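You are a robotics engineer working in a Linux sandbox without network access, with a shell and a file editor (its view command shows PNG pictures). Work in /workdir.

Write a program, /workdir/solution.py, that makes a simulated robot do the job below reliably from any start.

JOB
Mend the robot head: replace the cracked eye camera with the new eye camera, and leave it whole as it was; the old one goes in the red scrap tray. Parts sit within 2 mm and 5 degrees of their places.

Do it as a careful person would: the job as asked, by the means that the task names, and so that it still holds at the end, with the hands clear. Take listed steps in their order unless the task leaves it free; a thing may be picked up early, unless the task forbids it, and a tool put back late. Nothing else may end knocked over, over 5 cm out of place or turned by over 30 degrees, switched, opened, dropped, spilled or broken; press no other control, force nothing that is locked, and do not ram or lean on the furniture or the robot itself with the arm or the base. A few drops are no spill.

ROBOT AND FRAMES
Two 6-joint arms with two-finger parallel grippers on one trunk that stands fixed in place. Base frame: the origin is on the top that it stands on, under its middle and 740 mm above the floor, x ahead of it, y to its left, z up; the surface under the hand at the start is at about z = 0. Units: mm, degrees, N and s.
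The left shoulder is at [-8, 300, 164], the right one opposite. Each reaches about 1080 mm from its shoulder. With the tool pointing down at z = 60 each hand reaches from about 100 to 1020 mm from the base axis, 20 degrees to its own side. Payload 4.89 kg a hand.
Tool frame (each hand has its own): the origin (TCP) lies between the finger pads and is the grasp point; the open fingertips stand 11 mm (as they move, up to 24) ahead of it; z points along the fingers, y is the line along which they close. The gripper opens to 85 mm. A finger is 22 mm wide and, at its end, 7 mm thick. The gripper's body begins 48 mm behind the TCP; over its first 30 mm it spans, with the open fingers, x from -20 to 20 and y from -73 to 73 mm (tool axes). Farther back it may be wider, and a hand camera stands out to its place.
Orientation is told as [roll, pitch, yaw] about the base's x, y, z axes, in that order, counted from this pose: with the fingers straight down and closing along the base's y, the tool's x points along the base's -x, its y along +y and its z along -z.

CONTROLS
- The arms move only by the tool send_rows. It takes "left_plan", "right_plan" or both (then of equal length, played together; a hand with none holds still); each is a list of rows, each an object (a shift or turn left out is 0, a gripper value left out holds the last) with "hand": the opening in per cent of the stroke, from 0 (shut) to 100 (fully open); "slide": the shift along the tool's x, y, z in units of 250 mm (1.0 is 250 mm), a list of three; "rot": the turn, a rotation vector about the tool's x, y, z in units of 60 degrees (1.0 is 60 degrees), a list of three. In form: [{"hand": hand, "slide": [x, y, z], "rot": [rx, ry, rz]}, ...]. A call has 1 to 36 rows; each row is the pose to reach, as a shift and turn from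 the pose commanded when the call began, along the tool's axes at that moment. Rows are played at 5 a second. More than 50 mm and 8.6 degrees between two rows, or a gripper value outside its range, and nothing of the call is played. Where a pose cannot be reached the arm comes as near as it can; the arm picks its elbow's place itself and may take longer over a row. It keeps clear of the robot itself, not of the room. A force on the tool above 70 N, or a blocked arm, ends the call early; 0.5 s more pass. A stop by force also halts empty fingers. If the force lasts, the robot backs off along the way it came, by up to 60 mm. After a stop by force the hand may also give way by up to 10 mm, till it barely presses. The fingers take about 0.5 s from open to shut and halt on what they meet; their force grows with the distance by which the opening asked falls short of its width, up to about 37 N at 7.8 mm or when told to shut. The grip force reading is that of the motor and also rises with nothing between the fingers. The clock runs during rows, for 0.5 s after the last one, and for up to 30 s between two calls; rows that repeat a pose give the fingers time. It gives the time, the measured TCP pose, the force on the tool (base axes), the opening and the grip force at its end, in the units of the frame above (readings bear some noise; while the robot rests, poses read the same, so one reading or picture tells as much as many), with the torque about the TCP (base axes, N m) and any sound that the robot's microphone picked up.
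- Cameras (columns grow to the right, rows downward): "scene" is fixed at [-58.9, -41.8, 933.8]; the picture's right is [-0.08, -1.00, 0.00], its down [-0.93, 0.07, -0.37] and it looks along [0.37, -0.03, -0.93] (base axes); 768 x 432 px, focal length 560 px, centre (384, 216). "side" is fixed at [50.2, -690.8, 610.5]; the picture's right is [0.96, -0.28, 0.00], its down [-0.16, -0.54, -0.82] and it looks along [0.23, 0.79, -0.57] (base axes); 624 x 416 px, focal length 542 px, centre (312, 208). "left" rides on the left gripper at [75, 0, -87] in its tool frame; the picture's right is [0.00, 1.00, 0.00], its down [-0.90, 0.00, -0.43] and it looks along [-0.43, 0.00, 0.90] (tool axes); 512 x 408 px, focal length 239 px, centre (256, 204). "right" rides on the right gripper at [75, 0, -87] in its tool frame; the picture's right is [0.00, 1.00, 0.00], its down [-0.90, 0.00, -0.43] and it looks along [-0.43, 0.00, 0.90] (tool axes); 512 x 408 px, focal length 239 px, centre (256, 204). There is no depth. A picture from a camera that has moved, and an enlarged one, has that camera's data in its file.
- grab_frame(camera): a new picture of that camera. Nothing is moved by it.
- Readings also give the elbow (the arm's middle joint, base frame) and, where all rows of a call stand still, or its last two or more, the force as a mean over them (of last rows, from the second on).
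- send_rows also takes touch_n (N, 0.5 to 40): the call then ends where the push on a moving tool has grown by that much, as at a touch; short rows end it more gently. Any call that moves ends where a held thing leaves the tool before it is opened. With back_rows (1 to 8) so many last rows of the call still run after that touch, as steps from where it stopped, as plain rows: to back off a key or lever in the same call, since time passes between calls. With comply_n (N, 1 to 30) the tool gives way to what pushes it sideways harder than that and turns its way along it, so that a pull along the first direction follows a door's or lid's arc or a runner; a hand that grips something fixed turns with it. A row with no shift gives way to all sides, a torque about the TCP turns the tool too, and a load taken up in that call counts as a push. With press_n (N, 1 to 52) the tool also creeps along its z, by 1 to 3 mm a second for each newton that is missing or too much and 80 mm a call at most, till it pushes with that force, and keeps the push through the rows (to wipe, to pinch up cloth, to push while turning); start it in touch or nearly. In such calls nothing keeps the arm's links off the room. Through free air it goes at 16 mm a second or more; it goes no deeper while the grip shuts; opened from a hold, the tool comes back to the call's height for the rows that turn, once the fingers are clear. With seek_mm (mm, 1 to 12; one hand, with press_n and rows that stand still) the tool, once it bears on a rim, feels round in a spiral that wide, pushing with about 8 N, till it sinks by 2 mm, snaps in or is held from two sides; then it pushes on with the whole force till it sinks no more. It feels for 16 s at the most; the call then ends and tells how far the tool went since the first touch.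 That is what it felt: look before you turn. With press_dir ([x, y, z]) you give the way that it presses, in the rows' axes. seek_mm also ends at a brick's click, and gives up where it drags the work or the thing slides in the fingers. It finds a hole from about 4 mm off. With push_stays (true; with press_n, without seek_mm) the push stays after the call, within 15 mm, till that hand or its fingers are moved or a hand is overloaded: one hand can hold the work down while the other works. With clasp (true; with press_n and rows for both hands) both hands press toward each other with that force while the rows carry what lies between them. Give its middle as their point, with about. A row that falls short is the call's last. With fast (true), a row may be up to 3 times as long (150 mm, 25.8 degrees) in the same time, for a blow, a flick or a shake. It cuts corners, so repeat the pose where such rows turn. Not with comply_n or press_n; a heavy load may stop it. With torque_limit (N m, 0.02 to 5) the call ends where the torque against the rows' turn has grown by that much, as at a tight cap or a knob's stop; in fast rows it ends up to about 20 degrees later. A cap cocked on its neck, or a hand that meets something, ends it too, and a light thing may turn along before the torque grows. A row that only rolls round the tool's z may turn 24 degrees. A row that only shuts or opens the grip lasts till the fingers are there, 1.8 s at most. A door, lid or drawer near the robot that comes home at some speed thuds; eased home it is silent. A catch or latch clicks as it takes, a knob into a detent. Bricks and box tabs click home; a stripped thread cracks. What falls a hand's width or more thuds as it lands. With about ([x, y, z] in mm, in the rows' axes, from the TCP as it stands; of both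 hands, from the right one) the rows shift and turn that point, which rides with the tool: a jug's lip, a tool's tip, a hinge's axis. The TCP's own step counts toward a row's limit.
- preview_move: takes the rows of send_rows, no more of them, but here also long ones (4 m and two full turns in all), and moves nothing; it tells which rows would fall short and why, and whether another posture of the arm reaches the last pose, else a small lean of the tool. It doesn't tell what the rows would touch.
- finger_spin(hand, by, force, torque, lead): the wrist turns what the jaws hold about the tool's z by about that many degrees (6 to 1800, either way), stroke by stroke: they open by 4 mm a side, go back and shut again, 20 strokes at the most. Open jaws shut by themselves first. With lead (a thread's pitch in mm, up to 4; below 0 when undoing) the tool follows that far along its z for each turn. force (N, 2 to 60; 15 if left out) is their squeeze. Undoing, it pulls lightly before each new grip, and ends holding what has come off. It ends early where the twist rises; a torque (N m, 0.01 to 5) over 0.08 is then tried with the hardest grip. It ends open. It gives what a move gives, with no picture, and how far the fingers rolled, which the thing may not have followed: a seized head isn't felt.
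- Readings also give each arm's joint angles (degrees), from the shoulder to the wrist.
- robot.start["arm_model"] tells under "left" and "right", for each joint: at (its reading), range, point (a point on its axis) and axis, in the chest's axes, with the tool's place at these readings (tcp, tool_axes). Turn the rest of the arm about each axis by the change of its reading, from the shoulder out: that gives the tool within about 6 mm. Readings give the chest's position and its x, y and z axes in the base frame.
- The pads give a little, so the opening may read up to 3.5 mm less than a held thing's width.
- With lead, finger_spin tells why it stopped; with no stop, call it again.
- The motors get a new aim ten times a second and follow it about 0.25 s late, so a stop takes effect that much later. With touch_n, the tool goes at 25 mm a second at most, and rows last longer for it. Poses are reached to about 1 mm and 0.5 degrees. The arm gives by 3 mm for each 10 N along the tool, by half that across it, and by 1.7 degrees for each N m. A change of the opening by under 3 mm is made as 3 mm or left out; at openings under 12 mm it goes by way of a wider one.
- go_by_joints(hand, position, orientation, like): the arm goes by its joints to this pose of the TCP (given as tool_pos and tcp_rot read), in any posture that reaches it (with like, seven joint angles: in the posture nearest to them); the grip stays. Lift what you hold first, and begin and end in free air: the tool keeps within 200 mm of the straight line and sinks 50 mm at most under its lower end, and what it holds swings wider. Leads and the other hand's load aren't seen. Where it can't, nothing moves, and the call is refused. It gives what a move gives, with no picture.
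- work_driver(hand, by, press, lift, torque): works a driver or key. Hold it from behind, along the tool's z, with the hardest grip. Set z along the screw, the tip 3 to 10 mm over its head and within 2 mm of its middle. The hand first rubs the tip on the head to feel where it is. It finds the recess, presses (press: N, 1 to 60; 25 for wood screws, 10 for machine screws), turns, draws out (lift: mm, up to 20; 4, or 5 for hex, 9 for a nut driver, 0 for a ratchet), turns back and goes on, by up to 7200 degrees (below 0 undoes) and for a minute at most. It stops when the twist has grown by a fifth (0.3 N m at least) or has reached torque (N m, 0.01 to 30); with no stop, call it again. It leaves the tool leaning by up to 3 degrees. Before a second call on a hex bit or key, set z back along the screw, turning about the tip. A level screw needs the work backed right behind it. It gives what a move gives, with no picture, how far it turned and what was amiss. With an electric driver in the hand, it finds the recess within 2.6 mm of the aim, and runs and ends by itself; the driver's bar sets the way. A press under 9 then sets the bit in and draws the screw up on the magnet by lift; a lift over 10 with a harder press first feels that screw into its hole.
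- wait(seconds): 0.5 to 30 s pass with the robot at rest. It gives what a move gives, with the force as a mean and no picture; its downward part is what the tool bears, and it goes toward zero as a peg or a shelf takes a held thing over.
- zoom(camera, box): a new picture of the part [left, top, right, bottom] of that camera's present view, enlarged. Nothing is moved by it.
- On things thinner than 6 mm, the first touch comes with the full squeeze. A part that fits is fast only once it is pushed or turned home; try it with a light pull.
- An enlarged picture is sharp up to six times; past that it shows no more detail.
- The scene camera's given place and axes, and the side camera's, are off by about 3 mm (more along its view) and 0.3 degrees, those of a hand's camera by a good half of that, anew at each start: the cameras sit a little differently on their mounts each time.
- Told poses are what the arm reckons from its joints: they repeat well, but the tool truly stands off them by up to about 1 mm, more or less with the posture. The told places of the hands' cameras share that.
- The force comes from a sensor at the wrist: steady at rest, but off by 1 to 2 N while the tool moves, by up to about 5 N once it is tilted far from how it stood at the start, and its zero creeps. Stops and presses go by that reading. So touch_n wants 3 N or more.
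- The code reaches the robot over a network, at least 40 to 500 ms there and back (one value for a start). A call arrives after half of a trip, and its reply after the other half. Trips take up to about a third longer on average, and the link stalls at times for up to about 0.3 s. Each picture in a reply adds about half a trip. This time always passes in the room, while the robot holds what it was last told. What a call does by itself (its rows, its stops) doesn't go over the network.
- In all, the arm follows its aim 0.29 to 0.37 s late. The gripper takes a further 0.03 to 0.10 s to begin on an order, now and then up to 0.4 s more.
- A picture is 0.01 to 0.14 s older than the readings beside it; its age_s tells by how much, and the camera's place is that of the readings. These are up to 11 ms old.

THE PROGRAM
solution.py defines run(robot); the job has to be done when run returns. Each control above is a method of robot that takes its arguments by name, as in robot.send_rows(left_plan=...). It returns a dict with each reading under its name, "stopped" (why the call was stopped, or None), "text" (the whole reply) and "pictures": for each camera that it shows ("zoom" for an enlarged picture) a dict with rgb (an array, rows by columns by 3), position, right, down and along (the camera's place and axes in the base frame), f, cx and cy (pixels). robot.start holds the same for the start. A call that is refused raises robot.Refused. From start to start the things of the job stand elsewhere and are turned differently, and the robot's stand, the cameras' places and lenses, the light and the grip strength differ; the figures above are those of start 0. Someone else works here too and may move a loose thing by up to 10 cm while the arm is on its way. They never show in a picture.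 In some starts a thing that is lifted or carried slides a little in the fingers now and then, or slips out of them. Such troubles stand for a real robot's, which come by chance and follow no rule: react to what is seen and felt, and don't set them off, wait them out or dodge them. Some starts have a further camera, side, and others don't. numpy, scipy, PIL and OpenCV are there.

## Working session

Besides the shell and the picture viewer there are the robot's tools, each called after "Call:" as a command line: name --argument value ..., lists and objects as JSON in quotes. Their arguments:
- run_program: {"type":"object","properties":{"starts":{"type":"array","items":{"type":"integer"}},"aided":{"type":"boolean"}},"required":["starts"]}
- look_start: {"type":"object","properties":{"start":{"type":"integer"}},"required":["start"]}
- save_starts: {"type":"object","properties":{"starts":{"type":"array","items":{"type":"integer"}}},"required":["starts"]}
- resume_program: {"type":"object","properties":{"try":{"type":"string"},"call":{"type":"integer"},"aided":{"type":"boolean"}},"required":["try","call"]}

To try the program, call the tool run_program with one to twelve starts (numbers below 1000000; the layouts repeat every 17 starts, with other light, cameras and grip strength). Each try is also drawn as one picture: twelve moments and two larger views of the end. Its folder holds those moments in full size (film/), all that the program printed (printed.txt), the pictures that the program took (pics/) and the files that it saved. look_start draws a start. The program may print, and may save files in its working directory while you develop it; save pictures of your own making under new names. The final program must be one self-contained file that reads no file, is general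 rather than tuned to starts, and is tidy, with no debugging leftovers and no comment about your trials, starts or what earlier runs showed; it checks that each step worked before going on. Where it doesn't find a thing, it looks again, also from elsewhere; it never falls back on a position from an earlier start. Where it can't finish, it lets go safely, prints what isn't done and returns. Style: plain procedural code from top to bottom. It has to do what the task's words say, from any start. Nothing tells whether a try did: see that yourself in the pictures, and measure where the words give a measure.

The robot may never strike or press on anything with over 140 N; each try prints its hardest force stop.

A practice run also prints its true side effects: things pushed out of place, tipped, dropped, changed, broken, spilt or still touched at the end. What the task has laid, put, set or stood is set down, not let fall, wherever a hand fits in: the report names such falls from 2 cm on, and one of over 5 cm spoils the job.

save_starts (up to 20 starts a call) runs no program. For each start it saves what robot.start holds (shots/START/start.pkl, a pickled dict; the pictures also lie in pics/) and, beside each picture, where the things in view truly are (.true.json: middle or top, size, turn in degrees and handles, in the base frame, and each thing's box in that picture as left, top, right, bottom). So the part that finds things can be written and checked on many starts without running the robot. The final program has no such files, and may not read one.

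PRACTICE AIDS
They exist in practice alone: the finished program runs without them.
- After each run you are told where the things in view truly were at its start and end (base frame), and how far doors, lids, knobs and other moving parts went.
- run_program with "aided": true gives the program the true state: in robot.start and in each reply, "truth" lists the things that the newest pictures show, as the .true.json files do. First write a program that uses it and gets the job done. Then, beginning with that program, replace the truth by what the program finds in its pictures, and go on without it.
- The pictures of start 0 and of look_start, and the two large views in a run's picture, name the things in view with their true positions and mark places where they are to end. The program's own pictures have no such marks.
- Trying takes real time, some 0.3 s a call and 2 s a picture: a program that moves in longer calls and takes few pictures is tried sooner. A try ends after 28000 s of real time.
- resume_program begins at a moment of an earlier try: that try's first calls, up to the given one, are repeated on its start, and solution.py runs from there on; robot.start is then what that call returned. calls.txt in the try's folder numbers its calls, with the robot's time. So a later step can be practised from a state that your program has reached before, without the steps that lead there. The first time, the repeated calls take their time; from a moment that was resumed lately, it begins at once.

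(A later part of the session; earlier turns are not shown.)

```bash
cd /workdir && cat src/c_edges.py src/d_colours.py
```

```text
# ---------------------------------------------------------------- measuring by edges

MOUNT = frame((75.1, 0, -87.5), Rotation.from_euler('xz', [-25.5, 90], degrees=True).as_matrix())
RESTING = np.r_[15, 15, 0.7, np.radians([0.2, 0.2, 15])]
LOOSE = np.r_[8, 8, 4, np.radians([8, 8, 15])]
IN_HAND = np.r_[4, 0.6, 4, np.radians([0.7, 6, 0.7])]
MOUNT_SPREAD = np.r_[1.5, 1.5, 2, np.radians([0.2, 0.2, 0.2])]


def project(view, points):
    """Pixels and depths of points of the base frame."""
    local = apply(inverse(view['camera']), points)
    depth = np.maximum(local[..., 2], 1.0)
    return view['centre'] + view['f'] * local[..., :2] / depth[..., None], depth


def in_picture(view, pixels, margin=0):
    size = np.array(view['rgb'].shape[1::-1])
    return np.all((pixels >= margin) & (pixels < size - 1 - margin), axis=-1)


def visible_edges(shape, pose, view, others):
    """Numbers of the edge points that show in the view as an outline or as a sharp crease."""
    eye, points = view['camera'][:3, 3], apply(pose, shape['points'])
    rays = unit(apply(inverse(pose), eye) - shape['points'])
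    first, second = (rays * shape['first']).sum(1), (rays * shape['second']).sum(1)
    sharp = (shape['first'] * shape['second']).sum(1) < 0.8
    shown = ((first > 0) != (second > 0)) | (sharp & (first > 0))
    shown &= (np.abs((rays * shape['along']).sum(1)) < 0.95) & in_picture(view, project(view, points)[0], 3)
    numbers = np.flatnonzero(shown)
    for cover, place in [(shape, pose), (view['fingers'], view['tool']), *others]:
        numbers = numbers[~hidden(points[numbers], eye, cover, place)]
    return numbers


def edge_matches(shape, pose, view, others, reach):
    """For each visible edge point: the picture's edges within reach across it, and how a move shifts it."""
    numbers = visible_edges(shape, pose, view, others)
    if not len(numbers):
        return None
    points = apply(pose, shape['points'][numbers])
    pixels, depth = project(view, points)
    along = unit(project(view, points + 0.1 * shape['along'][numbers] @ pose[:3, :3].T)[0] - pixels)
    across = along[:, ::-1] * [1, -1]
    scale = view['f'] / depth
    step = max(reach * np.median(scale) / 12, 0.5)
    image = cv2.GaussianBlur(view['rgb'].astype(np.float32), (0, 0), max(0.8 * step, 0.9))
    offsets = np.arange(-14, 15) * step
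    profile = 0
    for side in (-2, 0, 2):
        grid = (pixels + side * step * along - 0.5)[:, None] + offsets[:, None] * across[:, None]
        profile += cv2.remap(image, grid.astype(np.float32), None, cv2.INTER_LINEAR,
                             borderMode=cv2.BORDER_REPLICATE) / 3
    slope = norm(profile[:, 2:] - profile[:, :-2]) * max(1 / step, 1)
    before, middle, after = slope[:, :-2], slope[:, 1:-1], slope[:, 2:]
    contrast = middle / (profile[:, 2:-2].mean(2) + 25)
    strength = ((middle > before) & (middle >= after)) * np.clip((contrast - 0.03) / 0.12, 0, 1)
    vertex = np.clip((after - before) / (2 * np.maximum(2 * middle - before - after, 1e-6)), -0.5, 0.5)
    local = apply(inverse(view['camera']), points)
    push = np.c_[across, -(across * local[:, :2]).sum(1) / depth]
    in_base = push @ view['camera'][:3, :3].T
    return dict(numbers=numbers, found=(offsets[2:-2] + vertex * step) / scale[:, None], strength=strength,
                weight=shape['weight'][numbers], blur=0.6 / scale,
                by_pose=np.c_[in_base, np.cross(points - pose[:3, 3], in_base)],
                by_camera=-np.c_[push, np.cross(local, push)])


def settle(matches, moves, known, reach):
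    """The step, in units of the prior's spread, that brings the edge points onto the picture's edges."""
    found, strength, weight, blur = (np.concatenate([m[key] for m in matches])
                                     for key in ('found', 'strength', 'weight', 'blur'))
    step = np.zeros(len(known))
    for width in reach * np.geomspace(0.5, 0.17, 10):
        miss = found - (moves @ step)[:, None]
        belief = strength * np.exp(-0.5 * (miss / np.hypot(width, blur)[:, None]) ** 2)
        trust = weight * belief.sum(1) / (belief.sum(1) + 0.15) / (0.3 + width ** 2)
        aim = (belief * found).sum(1) / (belief.sum(1) + 1e-9)
        step = np.linalg.solve(moves.T * trust @ moves + np.eye(len(known)), moves.T @ (trust * aim) - known)
    near = np.abs(found - (moves @ step)[:, None]) < 0.45 + blur[:, None]
    return step, weight @ np.minimum(2 * (strength * near).max(1), 1) / (weight.sum() + 3)


def fit(shape, pose, views, spread, reaches, others=(), axes=np.eye(3)):
    """The pose near the given one that matches the views best, and the share of edges that it explains.

    spread tells how far it may shift along and turn about the given axes.
    """
    basis, moved, support = np.kron(np.eye(2), axes) * spread, np.zeros(6), 0.0
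    for reach in reaches:
        matches = [m for m in (edge_matches(shape, pose, view, others, reach) for view in views) if m]
        if not matches:
            return pose, 0.0
        step, support = settle(matches, np.vstack([m['by_pose'] for m in matches]) @ basis, moved, reach)
        moved += step
        pose = displaced(pose, basis @ step)
    return pose, support


def displaced(pose, step):
    """The pose shifted along the base's axes and turned about its own origin."""
    return frame(pose[:3, 3] + step[:3], twist(step)[:3, :3] @ pose[:3, :3])


def fit_with_mount(shape, pose, views):
    """The pose of a resting thing together with the camera's offset from its told place."""
    offset, moved = np.eye(4), np.zeros(12)
    spread = np.r_[RESTING * [1, 1, 0.4, 1, 1, 1], MOUNT_SPREAD]
    for reach in (5, 3, 2, 1.3, 1, 1):
        matches = [m for m in (edge_matches(shape, pose, dict(view, camera=view['camera'] @ offset), (), reach)
                               for view in views) if m]
        moves = np.vstack([np.c_[m['by_pose'], m['by_camera']] for m in matches]) * spread
        step, support = settle(matches, moves, moved, reach)
        moved += step
        pose, offset = displaced(pose, (step * spread)[:6]), offset @ twist((step * spread)[6:])
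    return pose, offset, support


# ---------------------------------------------------------------- finding by colours

# How well a colour of the picture (columns) agrees with a colour of a shape (rows).
AGREEMENT = np.array([
    # wood green red orange gold blue dark light dim unseen
    [1.0, -1.0, -1.0, -1.0, -1.0, -1.0, -1.0, -1.0, -1.0, 0.0],  # wood
    [-1.0, 1.0, -1.0, -1.0, -1.0, 0.0, -0.3, -0.5, -0.3, 0.0],  # green
    [-1.0, -1.0, 1.0, 0.3, -1.0, -1.0, -0.7, -0.2, -0.4, 0.0],  # red
    [-1.0, -1.0, 0.5, 1.5, 0.5, -1.0, -0.7, -0.7, -0.7, 0.0],  # orange
    [-0.8, -1.0, -1.0, 0.5, 2.0, -1.0, 0.1, -0.5, -0.2, 0.0],  # gold
    [-0.7, -0.5, -1.0, -1.0, -1.0, 2.0, -0.3, 0.3, 0.0, 0.0],  # blue
    [-1.0, -1.0, -0.5, -0.5, -0.5, -0.2, 1.0, -0.5, 0.8, 0.0],  # dark
    [-1.0, -1.0, -1.0, -0.5, -1.0, -0.5, -0.7, 1.0, 0.6, 0.0],  # light
], np.float32)
DICE = np.random.default_rng(0)


def colour_map(rgb, wood):
    """Each pixel's colour, judged against the colour of the table."""
    tone = np.log((cv2.GaussianBlur(rgb.astype(np.float32), (0, 0), 0.9) + 8) / (wood + 8))
    red, blue, light = tone[..., 0] - tone[..., 1], tone[..., 2] - tone[..., 1], tone.mean(2)
    grey = (blue > 0.13) | (light < -0.95)
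    rules = [(RED, (red > 0.45) & (blue > 0.03)), (ORANGE, red > 0.28), (GOLD, (blue < -0.19) & (red > -0.2)),
             (BLUE, (red < -0.42) & (blue > 0.3)), (GREEN, red < -0.12 - 0.75 * blue.clip(0)),
             (DARK, grey & (light < -0.55)), (DIM, grey & (light < -0.25)), (LIGHT, grey)]
    return np.select([rule for _, rule in rules], [colour for colour, _ in rules], WOOD).astype(np.uint8)


def painted(view, things, last=None):
    """The colour map that these things alone would give; solids of the colour last are not covered by others."""
    colours = np.full(view['colours'].shape, WOOD, np.uint8)
    bodies = [(apply(pose, body['corners']), body['colour']) for shape, pose in things for body in shape['solids']]
    for corners, colour in sorted(bodies, key=lambda body: (body[1] == last, body[0][:, 2].max())):
        depth = apply(inverse(view['camera']), corners)[:, 2] - 10
        ahead, behind = corners[depth > 0], corners[depth <= 0]
        share = depth[depth > 0, None] / (depth[depth > 0, None] - depth[depth <= 0])
        cuts = (ahead[:, None] + share[..., None] * (behind - ahead[:, None])).reshape(-1, 3)
        if len(ahead):
            pixels = project(view, np.vstack([ahead, cuts]))[0].clip(-30000, 30000)
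            cv2.fillConvexPoly(colours, cv2.convexHull(pixels.astype(np.int32)), colour)
    return colours


def grown(mask, margin):
    return cv2.dilate(mask.astype(np.uint8), np.ones((2 * margin + 1,) * 2, np.uint8)) > 0


def colours_without(view, others, margin=2):
    """The view's colour map with the fingers and the other things left out, and a border round it."""
    cover = grown(painted(view, [(view['fingers'], view['tool']), *others]) != WOOD, margin)
    return np.pad(np.where(cover, UNSEEN, view['colours']), 1, constant_values=UNSEEN)


def colours_at(colours, pixels):
    """Reads a colour map that has a border."""
    columns, rows = np.moveaxis((pixels + 1).clip(0, np.array(colours.shape[::-1]) - 1).astype(int), -1, 0)
    return colours[rows, columns]


def agreement(shape, poses, views, maps, numbers):
    """For many poses at once, how well the given skin points agree with the colour maps."""
    skin, normals = shape['skin'][numbers].astype(np.float32), shape['normals'][numbers].astype(np.float32)
    score = 0
    for view, colours in zip(views, maps):
        local = (inverse(view['camera']) @ poses).astype(np.float32)
        points = skin @ local[:, :3, :3].transpose(0, 2, 1) + local[:, None, :3, 3]
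        toward = -np.einsum('mji,mj->mi', local[:, :3, :3], unit(local[:, :3, 3]))
        pixels = points[..., :2] * (view['f'] / points[..., 2:].clip(1)) + view['centre'].astype(np.float32)
        match = AGREEMENT[shape['colours'][numbers], colours_at(colours, pixels)]
        score += ((toward @ normals.T).clip(0) * match).mean(1)
    return score


def likeness(shape, pose, views, others=()):
    """How well the shape's visible skin agrees with the views, colour by colour: 1 at best, -1 at worst."""
    points, normals = apply(pose, shape['skin'] + 0.1 * shape['normals']), shape['normals'] @ pose[:3, :3].T
    total, weight = 0.0, 3.0
    for view in views:
        eye = view['camera'][:3, 3]
        seen = colours_at(colours_without(view, ()), project(view, points)[0])
        facing = (unit(eye - points) * normals).sum(1).clip(0) * (seen != UNSEEN)
        for cover, place in [(shape, pose), *others]:
            facing[facing > 0] *= ~hidden(points[facing > 0], eye, cover, place)
        total += facing @ AGREEMENT[shape['colours'], seen].clip(-1, 1)
        weight += facing.sum()
    return total / weight


def scattered(poses, centre, spread):
    """The poses, each shifted and turned about its point centre by a random step of that spread."""
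    steps = DICE.normal(size=(len(poses), 6)) * spread
    moved = poses.copy()
    moved[:, :3, :3] = Rotation.from_rotvec(steps[:, 3:]).as_matrix() @ poses[:, :3, :3]
    moved[:, :3, 3] += steps[:, :3] + (poses[:, :3, :3] - moved[:, :3, :3]) @ centre
    return moved


def climb(shape, poses, score, spread, climbers):
    """Improves the best of the poses, each on its own, and gives the clearly different ones, best first."""
    scores = np.concatenate([score(part) for part in np.array_split(poses, len(poses) // 3000 + 1)])
    for size in np.geomspace(1, 0.15, 12):
        best = np.argsort(-scores)[:climbers]
        tries = scattered(np.repeat(poses[best], 14, axis=0), shape['middle'], size * spread)
        tries[::14] = poses[best]
        scores = score(tries).reshape(-1, 14)
        poses, scores = tries[14 * np.arange(len(best)) + scores.argmax(1)], scores.max(1)
        climbers = max(int(climbers * 0.88), 12)
    different = []
    for pose in poses[np.argsort(-scores)]:
        if all(np.any(np.array(apart(pose, other)) > (shape['radius'] / 4, 20)) for other in different):
            different.append(pose)
    return different


def best_fit(shape, poses, views, spread, reaches, others, axes=np.eye(3), resting=False):
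    """Measures each of the poses by edges and gives the best with its quality, which is 1 at best.

    A resting thing neither hovers nor reaches into the table or the others.
    """
    results = []
    for pose in poses:
        pose, support = fit(shape, pose, views, spread, reaches, others, axes)
        quality = (support + likeness(shape, pose, views, others)) / 2
        if resting:
            skin = apply(pose, np.vstack([shape['skin'], shape['corners']]))
            air = min(skin[:, 2].min(), *(distance_to(skin, *other).min() for other in others))
            quality -= 0.04 * np.clip(abs(air) - 2, 0, 10)
        results.append((pose, quality))
    return max(results, key=lambda result: result[1])


def find_upright(shape, views, low, high, others=()):
    """Finds a large thing that stands on the table with its origin between low and high."""
    maps = [colours_without(view, others) for view in views]
    top = shape['skin'] + 0.1 * shape['normals']
    numbers = np.flatnonzero((shape['normals'][:, 2] > 0.4) & ~hidden(top, (0, 0, 1e4), shape, np.eye(4)))[:130]
    places = np.array([(x, y, 0) for x in np.arange(low[0], high[0], 14) for y in np.arange(low[1], high[1], 14)])
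    above = places + (0, 0, np.median(shape['skin'][numbers, 2]))
    seen = np.array([colours_at(colours, project(view, above)[0]) for view, colours in zip(views, maps)])
    places = places[((seen != WOOD) & (seen != UNSEEN)).any(0) & (seen != WOOD).all(0)]
    if not len(places):
        return None, 0.0
    poses = np.tile([turn('z', yaw) for yaw in range(0, 360, 15)], (len(places), 1, 1))
    poses[:, :3, 3] = np.repeat(places, 24, axis=0)
    poses = climb(shape, poses, lambda poses: agreement(shape, poses, views, maps, numbers),
                  np.array([7, 7, 0, 0, 0, 0.12]), 120)
    return best_fit(shape, poses[:5], views, RESTING, (9, 5, 3, 2), others)


def find_loose(shape, views, point, others):
    """Finds a part that lies near the point in any way."""
    maps, size = [colours_without(view, ()) for view in views], shape['radius'] / 25
    for view, colours in zip(views, maps):
        colours[1:-1, 1:-1][(painted(view, others) == DARK) & np.isin(view['colours'], (DARK, DIM))] = UNSEEN

    def score(poses):
        lowest = (poses[:, 2, :3] @ shape['corners'].T).min(1) + poses[:, 2, 3]
        return agreement(shape, poses, views, maps, np.arange(200)) + 0.01 * len(views) * (lowest + 1).clip(None, 0)

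    poses = np.tile(np.eye(4), (9000, 1, 1))
    poses[:, :3, :3] = Rotation.random(len(poses), random_state=DICE).as_matrix()
    poses[:, :3, 3] = point + DICE.normal(size=(len(poses), 3)) * 5 * size - poses[:, :3, :3] @ shape['middle']
    poses = climb(shape, poses, score, np.r_[[3 * size] * 3, [0.2] * 3], 200)
    pose, _ = best_fit(shape, poses[:8], views, LOOSE, (4 * size, 3, 2, 1.3, 1), others)
    turns = [turn('z' if shape is CAP else 'y', angle) for angle in (0, 90, 180, 270)]
    return best_fit(shape, [pose @ other for other in turns], views, LOOSE, (2 * size, 1.3, 1, 1), others, resting=True)
```

```bash
cd /workdir && cat src/e_arm.py
```

```text
# ---------------------------------------------------------------- the arm

UP = np.array([0.0, 0, 1])
DOWN = frame(axes=np.diag([-1.0, 1, -1]))
SHOULDER = np.array([60.0, -420, 164])
CEILING, BACK_WALL = 262, 612
OPEN_SPACE = (300, -220)
ROBOT = model([prism(circle(110), 0, 900, DARK), prism(rectangle(90, 50), 0, 110, DARK, shift(40, 0, 0)),
               prism(rectangle(160, 290), 0, 230, DARK, shift(60, 355, 0)),
               prism(circle(160), 0, 100, DARK, shift(60, -420, 0))])

job = types.SimpleNamespace()


class Mishap(Exception):
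    """A step went otherwise than planned; it may be tried again after a new look."""


def tool_at(place, yaw):
    return shift(*place) @ turn('z', yaw) @ DOWN


def raised(pose, by):
    return shift(0, 0, by) @ pose


def at_height(pose, height):
    return raised(pose, max(height - pose[2, 3], 0))


def read_tool(hand='right'):
    return shift(*job.reading[hand + '_tool_pos']) @ turn('xyz', job.reading[hand + '_tcp_rot']) @ DOWN


def read_force():
    return np.array(job.reading['right_wrist_force'], float)


def read_gap():
    return float(np.clip(job.reading['right_finger_gap'], 0, 85))


def posture(tool):
    """The right arm at this tool pose: is it within reach, its wrist's yaw, and spheres round its links."""
    along = tool[:3, 2]
    wrist = tool[:3, 3] - 242 * along - SHOULDER
    swing = np.arctan2(wrist[1], wrist[0]) - np.arcsin(min(135 / norm(wrist[:2]), 1))
    out, side = np.array([np.cos(swing), np.sin(swing), 0]), np.array([-np.sin(swing), np.cos(swing), 0])
    pitch = np.arctan2(-along @ out, -along[2])
    link = np.cos(pitch) * out - np.sin(pitch) * UP
    knuckle = wrist - 100 * link - 135 * side
    span = np.clip(norm(knuckle), 40, 816)
    lift = np.arctan2(knuckle @ out, knuckle[2]) - np.arccos((425 ** 2 + span ** 2 - 392 ** 2) / (850 * span))
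    elbow = 425 * (np.sin(lift) * out + np.cos(lift) * UP)
    roll = np.degrees(np.arctan2(tool[:3, 0] @ np.cross(link, along), -tool[:3, 0] @ link))
    within = (norm(wrist[:2]) > 150 and 135 < span < 790 and lift > np.radians(-88)
              and abs(along @ side) < 0.93 and abs(roll) < 165)
    centres = [wrist, wrist + 15 * link, wrist - 100 * link, knuckle + 60 * side,
               *(knuckle + share * (elbow - knuckle) for share in (0, 0.15, 0.3, 0.5))]
    return within, np.degrees(swing) - roll, np.c_[SHOULDER + np.array(centres), np.full(8, 62)]


@functools.cache
def gripper_spheres(gap):
    """The gripper as spheres (x, y, z, radius) in the tool's frame; the fingers are bare points."""
    tip, inner = tip_reach(gap), gap / 2
    half = [(inner + y, x, tip - z, 0) for x in np.linspace(-11, 11, 7) for y in (0, 3.5, 7) for z in (0, 4, 9, 16, 26)]
    half += [(inner + 13.5, x, tip - z, 0) for x in (-7.5, 0, 7.5) for z in (6, 10, 16, 26)]
    half += [(inner + 10, 0, tip - 42, 16), (inner + 15, 0, tip - 58, 22), (inner / 2 + 30, 0, -62, 24), (20, 0, -66, 24)]
    bulk = [(0, 0, -90, 45), (0, 0, -130, 47), (0, 0, -180, 52), (81, 0, -100, 30), (52, 0, -115, 20)]
    return np.vstack([np.array(mirrored(half))[:, [1, 0, 2, 3]], bulk])


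def spheres_at(tool, gap):
    local = gripper_spheres(round(gap))
    return np.vstack([np.c_[apply(tool, local[:, :3]), local[:, 3]], posture(tool)[2]])


def clearance(spheres, obstacles):
    """The least distance of the spheres to the obstacles, the table and whatever else stands about."""
    points, radius = spheres[:, :3], spheres[:, 3]
    free = [points[:, 2], BACK_WALL - points[:, 0], wall_distance(points) + 0.3 * points[:, 2]]
    least = (np.array(free) - radius).min()
    for shape, pose in obstacles:
        near = norm(points - apply(pose, shape['middle'])) < shape['radius'] + radius + 30
        if near.any():
            least = min(least, (distance_to(points[near], shape, pose) - radius[near]).min())
    return least


def kind_of(part):
    return part.split()[-1]


def shape_of(name):
    return head_model(tuple(sorted(job.fitted.items()))) if name == 'head' else SHAPES[name]


def things(*without):
    return [(shape_of(name), pose) for name, pose in job.places.items() if name not in without]


def only(name):
    return [(SHAPES[name], job.places[name])] if name in job.places else []


def carried(tool):
    return [(SHAPES[job.held], tool @ job.grip)] if job.held else []


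def between(start, goal, step):
    """Poses from start to goal: a straight line, turning the way that the wrist can."""
    ends = []
    for tool in (start, goal):
        lean = unit(np.cross(-UP, tool[:3, 2])) * np.arccos(np.clip(-tool[2, 2], -1, 1))
        yaw, wrist_yaw = heading(twist(np.r_[0, 0, 0, -lean]) @ tool @ DOWN), posture(tool)[1]
        ends.append(np.r_[tool[:3, 3], lean, wrist_yaw + (yaw - wrist_yaw + 180) % 360 - 180])
    change = ends[1] - ends[0]
    count = int(max(norm(change[:3]) / step, (np.degrees(norm(change[3:6])) + abs(change[6])) / 8)) + 1
    return [twist(end[:6]) @ turn('z', end[6]) @ DOWN for end in np.linspace(*ends, count + 1)[1:]]


def rows_for(poses, start, gap=None):
    rows, last = [], np.zeros(3)
    for pose in poses:
        step = untwist(inverse(start) @ pose)
        last = min((step[3:] + rounds * 2 * np.pi * unit(step[3:]) for rounds in (0, -1, 1)),
                   key=lambda rotation: norm(rotation - last))
        rows.append(dict(slide=(step[:3] / 250).tolist(), rot=(np.degrees(last) / 60).tolist()))
        if gap is not None:
            rows[-1]['hand'] = float(np.clip(gap / 0.85, 0, 100))
    return rows


def follow_aim(goal, free):
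    """Keeps track of the commanded pose, from which rows count: a Kalman filter fed by readings in free air."""
    spread = np.eye(6)
    spread[:3, 3:] = np.cross(goal[:3, 3] - job.aim[:3, 3], np.eye(3))
    job.aim, job.doubt = goal, spread @ job.doubt @ spread.T + np.diag([0.002] * 3 + [1e-8] * 3)
    if free:
        tool = read_tool()
        miss = np.r_[tool[:3, 3] - goal[:3, 3], untwist(tool @ inverse(goal))[3:]]
        gain = job.doubt @ np.linalg.inv(job.doubt + np.diag([0.1] * 3 + [0.0025 ** 2] * 3))
        job.aim, job.doubt = displaced(goal, gain @ miss), job.doubt - gain @ job.doubt


def reset_aim():
    job.aim, job.doubt = read_tool(), np.diag([4.0] * 3 + [0.005 ** 2] * 3)


def play(poses, gap=None, free=True, **options):
    """Plays the poses in one call.  Tells whether it ran to its end; raises if the held part is gone."""
    job.reading = job.robot.send_rows(right_plan=rows_for(poses, job.aim, gap), **options)
    job.sounds += ''.join(line for line in job.reading['text'].splitlines() if line.startswith('heard'))
    miss, angle = apart(read_tool(), poses[-1])
    ended = not job.reading['stopped'] and 'out of reach' not in job.reading['text']
    if ended and options.keys() <= {'touch_n'} and not (free and (miss > 4 or angle > 2)):
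        follow_aim(poses[-1], free)
    else:
        reset_aim()
    if job.held and read_gap() < job.width - 5:
        part, job.held = job.held, None
        job.last_seen[part] = job.aim[:3, 3]
        set_fingers(job.width + 6)
        raise Mishap(f'the {part} slipped out of the fingers')
    return ended


def move(goal, gap=None, step=40, free=True, **options):
    """Goes straight to the goal.  Tells whether it got there."""
    poses = between(job.aim, goal, step)
    for _ in range(len(poses) // 18):
        if not play(poses[:17], gap, free, **options):
            return False
        poses = poses[17:]
    return play(poses + [goal], gap, free, **options)


def set_fingers(gap, **options):
    play([job.aim] * 3, gap, free=False, **options)


def reachable(poses):
    """Can the arm go from where it is through these poses without meeting the robot itself?"""
    if not all(posture(pose)[0] for pose in poses):
        return False
    path = [pose for a, b in zip([job.aim] + poses, poses) for pose in between(a, b, 150)]
    path = path[::-1][::len(path) // 36 + 1][::-1]
    return not any('fall short' in key for key in job.robot.preview_move(right_plan=rows_for(path, job.aim)))


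def cruise_height(*tools):
    """The TCP's height at which the hand and its load, turned like these poses, pass over every thing."""
    tallest = max([apply(pose, shape['corners'])[:, 2].max() for shape, pose in things('leaflet')], default=CEILING)
    hang = 0
    for tool in tools:
        spheres = spheres_at(tool, 20)
        lows = [(spheres[:, 2] - spheres[:, 3]).min()]
        lows += [apply(pose, shape['corners'])[:, 2].min() for shape, pose in carried(tool)]
        hang = max(hang, tool[2, 3] - min(lows))
    return min(tallest + hang + 14, CEILING)


def way_is_clear(corners, obstacles, margin):
    """Do the hand and its load keep that far from the obstacles between these corners?"""
    for a, b in zip(corners, corners[1:]):
        for tool in between(a, b, 20):
            load = [np.c_[apply(pose, shape['skin'][::5]), 0 * shape['colours'][::5]] for shape, pose in carried(tool)]
            if clearance(np.vstack([spheres_at(tool, read_gap()), *load]), obstacles) < margin:
                return False
    return True


def ways_to(goal):
    """Yields the corners of ways to the place over the goal: a load goes low if it can, else over every thing.

    Near the robot's own body or the leaflet the hand may have to go out to the middle of the table to turn.
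    """
    height = max(cruise_height(job.aim, goal), min(goal[2, 3], job.aim[2, 3]))
    for low in np.arange(max(goal[2, 3], job.aim[2, 3]), height - 25, 25) if job.held else ():
        corners = [at_height(job.aim, low), at_height(goal, low)]
        if way_is_clear(corners, things(), 10):
            yield corners
            break
    last, middle = at_height(goal, height), (*OPEN_SPACE, height)
    for first in at_height(job.aim, height), at_height(job.aim @ shift(0, 0, -35), height):
        for detour in [], [frame(middle, first[:3, :3]), frame(middle, last[:3, :3])], [tool_at(middle, 20)]:
            if way_is_clear([first, *detour, last], only('leaflet'), 1):
                yield [first, *detour, last]
        if first[2, 2] < -0.98 or job.aim[2, 3] > height - 10:
            break


def route(goal, *then):
    """The corners of a way to the place over the goal, from which the arm can go on to these poses; or None."""
    return next((corners for corners in ways_to(goal) if reachable([*corners, goal, *then])), None)


def first_reachable(choices, poses_of):
    """The first of the choices whose tool poses the arm can get to; or None."""
    refused = []
    for choice in choices:
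        poses = poses_of(choice)
        if not any(np.all(np.array(apart(poses[-1], other)) < (25, 8)) for other in refused):
            if route(*poses):
                return choice
            refused.append(poses[-1])
        if len(refused) > 30:
            break
    return None


def travel(goal, gap=None):
    """Goes up, across and down to the goal; wherever it is below the tallest thing it feels its way."""
    corners = route(goal)
    if corners is None:
        raise Mishap('the arm cannot get there')
    feeling = {'touch_n': 10} if corners[-1][2, 3] < cruise_height(job.aim, goal) - 20 else {}
    for number, corner in enumerate(corners):
        if max(apart(job.aim, corner)) > 1:
            if not move(corner, gap if number else None, 30 if job.held else 45, **feeling):
                raise Mishap('the arm was stopped on its way')
    if goal[2, 3] < job.aim[2, 3] - 2:
        approach(goal, gap)


def approach(goal, gap=None):
    if not move(goal, gap, touch_n=7):
        raise Mishap('the hand met something on its way down')


def park_left_arm():
    """Holds the left arm out ahead, where neither its hand nor its shoulder is in the way of the right."""
    start, goal = read_tool('left'), tool_at((440, 300, CEILING), -90)
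    count = int(max(np.array(apart(start, goal)) / (40, 8))) + 1
    poses = [start @ twist(untwist(inverse(start) @ goal) * (k + 1) / count) for k in range(count)]
    job.reading = job.robot.send_rows(left_plan=rows_for(poses, start, 15))
```

```bash
cd /workdir && cat src/f_looking.py
```

```text
# ---------------------------------------------------------------- looking about

TABLE_LOW, TABLE_HIGH, CELL = np.array([40, -600]), np.array([640, 480]), 10
CELLS = np.stack(np.meshgrid(*map(np.arange, TABLE_LOW + CELL / 2, TABLE_HIGH, (CELL, CELL)), 0, indexing='ij'), -1)[:, :, 0]
SURVEYS = [[(265, -290, 0), (265, -70, 0), (265, 150, 0)],
           [(330, -400, 60), (330, -140, -50), (330, 100, 70), (300, 20, 140)]]
SURE = {'eye': 0.76, 'ear': 0.68, 'cap': 0.68}
SEATED = np.r_[0.5, 0.5, 2, np.radians([1, 1, 1])]
NEAR_VERTICAL = np.r_[3, 3, 1, np.radians([1.5, 1.5, 5])]


def look(point=None, size=None):
    """A view from the hand's camera; given a point, enlarged to so many mm round it."""
    if point is None:
        picture = job.robot.grab_frame(camera='right')['pictures']['right']
    else:
        pixel, depth = project(dict(camera=read_tool() @ MOUNT, centre=np.array([256, 204]), f=239), point)
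        half = np.clip(239 * size / depth / 2, 34, 204) * np.array([512 / 408, 1])
        pixel = np.clip(pixel, half, (512, 408) - half)
        box = np.r_[pixel - half, pixel + half].round().astype(int).tolist()
        picture = job.robot.zoom(camera='right', box=box)['pictures']['zoom']
    axes = Rotation.from_matrix(np.c_[picture['right'], picture['down'], picture['along']]).as_matrix()
    camera, rgb = frame(picture['position'], axes), np.ascontiguousarray(picture['rgb'])
    if job.wood is None:
        pixels = rgb[:230].reshape(-1, 3).astype(float)
        job.wood = np.median(pixels[pixels[:, 0] - pixels[:, 2] >= np.median(pixels[:, 0] - pixels[:, 2]) - 15], 0)
    return dict(rgb=rgb, colours=colour_map(rgb, job.wood), camera=camera @ job.camera_offset, f=picture['f'],
                centre=np.array([picture['cx'], picture['cy']]), tool=camera @ inverse(MOUNT),
                fingers=finger_model(round(read_gap())))


def look_at(shape, pose):
    return look(apply(pose, shape['middle']), 2.3 * shape['radius'] + 12)


def viewpoint(point, yaw, height, slant=0.38, aside=0.0):
    """The tool pose at that height from which the camera sees the point a little before the fingers."""
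    depth = height + 87 - point[2]
    return tool_at((*point[:2], height), yaw) @ shift(depth * slant - 75, depth * aside, 0)


def view_choices(point, height, earlier, cover):
    """Tool poses from which the point shows, the best first; it should show otherwise than in the earlier views."""
    now, spots, choices = posture(job.aim)[1], point + 12 * np.vstack([np.eye(3), -np.eye(3)[:2]]), []
    cover = [thing for thing in cover if distance_to(spots, *thing).min() < 150]
    for yaw, slant, aside in itertools.product(range(-150, 211, 15), (0.38, 0.1, 0.6), (0, -0.45, 0.45)):
        tool = viewpoint(point, yaw, height, slant, aside)
        within, wrist_yaw, _ = posture(tool)
        eye = (tool @ MOUNT)[:3, 3]
        if within and abs(wrist_yaw - yaw) < 1:
            covers = [*cover, (finger_model(round(read_gap()) if job.held else 85), tool), *carried(tool)]
            blind = np.any([hidden(spots, eye, *thing) for thing in covers], axis=0).mean()
            rays = [norm(unit(eye - point) - unit(view['camera'][:3, 3] - point)) for view in earlier]
            turns = [apart(tool, view['tool'])[1] for view in earlier]
            cramped = max(250 - norm(tool[:2, 3] - SHOULDER[:2]), 0) + max(190 - norm(tool[:2, 3]), 0)
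            choices.append((400 * blind - 500 * min(rays + [0.43]) - 2 * min(turns + [75]) + 2 * cramped
                            + abs(yaw - now) + 0.3 * abs(yaw - 20) + 300 * abs(slant - 0.38) + 200 * abs(aside), tool))
    for _, tool in sorted(choices, key=lambda choice: choice[0]):
        if clearance(spheres_at(tool, 85), things() + [(ROBOT, np.eye(4))]) > 8:
            yield tool


def look_around(point, size, heights, cover):
    """Views of the point, past the things that may cover it, from as many sides as there are heights."""
    views = []
    for height in heights:
        tool = first_reachable(view_choices(point, height, views, cover), lambda tool: [tool])
        if tool is not None:
            travel(tool, None if job.held else 85)
            views.append(look(point, size))
    return views


def views_of_head(size):
    return look_around(apply(job.places['head'], (0, -10, 100)), size, (CEILING, 205, 240, 205), [])


def table_colours(view):
    """The colour that the view shows at each cell of the table, known things left out."""
    pixels, depth = project(view, CELLS)
    colours = colours_without(view, things() + carried(view['tool']) + [(ROBOT, np.eye(4))], 4)
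    return np.where(depth > 1, colours_at(colours, pixels), UNSEEN)


def map_table(views):
    """Notes where the table is bare and how far each cell lies from large unknown things."""
    seen = np.array([table_colours(view) for view in views])
    job.bare = job.bare | (seen == WOOD).any(0)
    wall = ndimage.binary_opening(~job.bare & (seen != UNSEEN).any(0), np.ones((3, 3)))
    patches, _ = ndimage.label(wall)
    job.wall = (job.wall | (wall & (np.bincount(patches.ravel())[patches] > 60))) & ~job.bare
    job.wall[-1] = True
    job.room = CELL * (ndimage.distance_transform_edt(~job.wall) - ndimage.distance_transform_edt(job.wall))


def wall_distance(points):
    cells = ((points[:, :2] - TABLE_LOW) // CELL).astype(int).clip(0, np.array(job.room.shape) - 1)
    return job.room[cells[:, 0], cells[:, 1]]


def track(name, views, spread=RESTING, reaches=(4, 2.5, 1.5, 1), least=0.6):
    """Measures a thing anew near its last pose.  Tells whether it is there."""
    others = things(name) + carried(views[-1]['tool'])
    pose, quality = best_fit(shape_of(name), [job.places[name]], views, spread, reaches, others)
    if quality >= least:
        job.places[name] = pose
    return quality >= least


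def find_large(name, views):
    """Finds a large thing that stands upright in views of the table."""
    if name in job.places and track(name, views, reaches=(6, 4, 2.5, 2)):
        return True
    job.places.pop(name, None)
    pose, quality = find_upright(shape_of(name), views, (70, -540), (640, 400), carried(views[-1]['tool']))
    if quality > 0.55:
        job.places[name] = pose
    return quality > 0.55


def survey(thorough=False):
    """Looks over the table, from further places if need be, and finds the large things."""
    job.table_views = views = []
    for places in SURVEYS:
        tools = [tool_at((x, y, CEILING), yaw) for x, y, yaw in places]
        for tool in tools[::-1] if job.aim[1, 3] > -70 else tools:
            if route(tool):
                travel(tool, None if job.held else 85)
                views.append(look())
        if not views:
            continue
        found = {name: find_large(name, views) for name in ('head', 'tray', 'board', 'leaflet')}
        if found['head'] and found['tray'] and not thorough:
            break
    if not views:
        raise Mishap('the arm cannot get to a view of the table')
    if 'cap' not in job.fitted and job.held != 'cap':
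        find_large('cap', views)
    map_table(views)
    for name in ('head', 'tray'):
        if not found[name]:
            raise Mishap(f'the {name} is not to be seen')


def calibrate():
    """Measures the head from several sides, and with it how the camera sits on its mount."""
    head = shift(*job.places['head'][:2, 3], 0) @ turn('z', heading(job.places['head']))
    views = views_of_head(165)
    pose, offset, support = fit_with_mount(shape_of('head'), head, views)
    if len(views) < 3 or support < 0.65:
        raise Mishap('the head could not be measured')
    job.places['head'], job.camera_offset = pose, job.camera_offset @ offset
    for view in job.table_views:
        view['camera'] = view['camera'] @ offset
    for name in ('tray', 'board'):
        find_large(name, job.table_views)


def stray_map(shape, view):
    """For each pixel, how much there is round it of the shape's colours that no known thing accounts for."""
    scale = view['f'] / (view['camera'][2, 3] - 30)
    seen = colours_without(view, [(ROBOT, np.eye(4)), *carried(view['tool']), *only('leaflet')], 2)[1:-1, 1:-1]
    stray = np.zeros(seen.shape, np.float32)
    for colour in np.flatnonzero(AGREEMENT[np.unique(shape['colours'])].max(0) > 0.7):
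        grey = colour in (DARK, DIM, LIGHT)
        explained = AGREEMENT[painted(view, things(), None if grey else colour), colour] > (0.4 if grey else 0.2)
        stray[(seen == colour) & ~grown(explained, round(2.5 * scale))] = 1 if grey else 3
    patches, _ = ndimage.label(stray)
    stray[np.bincount(patches.ravel())[patches] > 5 * (shape['radius'] * scale) ** 2] = 0
    stray = cv2.blur(stray, (round(shape['radius'] * scale),) * 2)
    return np.pad(np.where(seen == UNSEEN, np.nan, stray), 1, constant_values=np.nan)


def stray_points(shape, views):
    """Places on the table or on the known things where such a shape may lie, each with a score; the best first."""
    tops = [apply(pose, thing['skin'][thing['normals'][:, 2] > 0.7]) for thing, pose in things('leaflet')]
    points = np.vstack([CELLS[(job.room > 0) & (CELLS[..., 0] < BACK_WALL - 20)], *tops]) + 0.45 * shape['radius'] * UP
    points = points[np.min([distance_to(points, *thing) for thing in things()], axis=0) > 4]
    amounts = np.array([colours_at(stray_map(shape, view), project(view, points)[0]) for view in views])
    points, amounts = points[(amounts > 0.1).any(0)], amounts[:, (amounts > 0.1).any(0)]
    for view, amount in zip(views, amounts):
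        for thing in things():
            amount[hidden(points, view['camera'][:3, 3], *thing)] = np.nan
    scores = np.nansum(np.sqrt(amounts.clip(0, 1)) - 0.3, axis=0) / (np.isfinite(amounts).sum(0) + 0.5)
    best = []
    for number in np.argsort(-scores):
        if scores[number] > 0.08 and all(norm(points[number] - other) > 1.3 * shape['radius'] for other, _ in best):
            best.append((points[number], scores[number]))
    return best


def examine(part, point):
    """Looks at the point from three sides for the part.  Tells whether it is there."""
    shape = SHAPES[part]
    height = max(cruise_height(tool_at(point, 0)), 170)
    views = look_around(point, 3.5 * shape['radius'], [height] * 3, things() + [(ROBOT, np.eye(4))])
    if len(views) < 2:
        return False
    for name in ('head', 'board', 'tray', 'leaflet'):
        if name in job.places and distance_to([point], shape_of(name), job.places[name])[0] < shape['radius']:
            track(name, views, NEAR_VERTICAL * (1, 1, 0.3, 0.1, 0.1, 0.2), (4, 2, 1.3), 0.7)
    pose, quality = find_loose(shape, views, point, things())
    if quality > SURE[kind_of(part)]:
        job.places[part] = pose
    return part in job.places


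def locate(part):
    """Finds a part that lies loose: in the last views of the table, in close views of the head, or in new ones."""
    hint, tried = job.last_seen.get(part, job.places.get('board', job.places['head'])[:3, 3]), []
    for attempt, least in enumerate((0.3, 0.2, 0.15)):
        if attempt == 2:
            survey(thorough=True)
        if part in job.places:
            return
        views = views_of_head(230) if attempt == 1 else job.table_views
        strays = [(point, score - norm((point - hint)[:2]) / 3000) for point, score in stray_points(SHAPES[part], views)
                  if score > least and all(norm(point - other) > 15 for other in tried)]
        for point, _ in sorted(strays, key=lambda stray: -stray[1])[:3]:
            if examine(part, point):
                return
            tried.append(point)
    raise Mishap(f'the {part} is not to be seen')


def lose_track(part):
    job.last_seen[part] = apply(job.places.pop(part), SHAPES[part]['middle'])
    return job.last_seen[part]


def measure_head():
    if not track('head', [look(apply(job.places['head'], (0, -15, 95)), 150)]):
        raise Mishap('the head is not where it was')


def head_without(part):
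    return head_model(tuple(sorted(pair for pair in job.fitted.items() if pair[0] != part))), job.places['head']


def check_seat(part):
    """Makes sure that the part shows in its seat."""
    seat = job.places['head'] @ SEATS[job.fitted[part]]
    view = look_at(SHAPES[part], seat)
    pose, quality = best_fit(SHAPES[part], [seat], [view], SEATED, (2, 1.3, 1), [head_without(part)])
    if quality < 0.6 or np.any(np.array(apart(pose, seat)) > (3, 5)):
        del job.fitted[part]
        job.last_seen[part] = seat[:3, 3]
        raise Mishap(f'the {part} is not in its seat')


def measure_grip():
    """Measures how the held part sits between the fingers."""
    shape = SHAPES[job.held]
    view = look_at(shape, read_tool() @ job.grip)
    spread = IN_HAND * (1, 1, 1, 1, 1, 8 if job.held == 'cap' else 1)
    tool = view['tool']

    def fitted(starts):
        return best_fit(shape, starts, [view], spread, (3, 2, 1.3, 1, 0.7), (), tool[:3, :3])

    pose, quality = fitted([tool @ job.grip])
    if quality < 0.8:
        slid, better = fitted([tool @ shift(x, 0, 18 + z) @ turn('y', angle) @ shift(0, 0, -18) @ job.grip
                               for x in (-4, 0, 4) for z in (-4, 0, 4, 8) for angle in (-20, 0, 20)])
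        if better > quality + 0.08:
            pose, quality = slid, better
    if quality < 0.5:
        raise Mishap(f'the {job.held} cannot be made out between the fingers')
    job.grip = inverse(tool) @ pose
```

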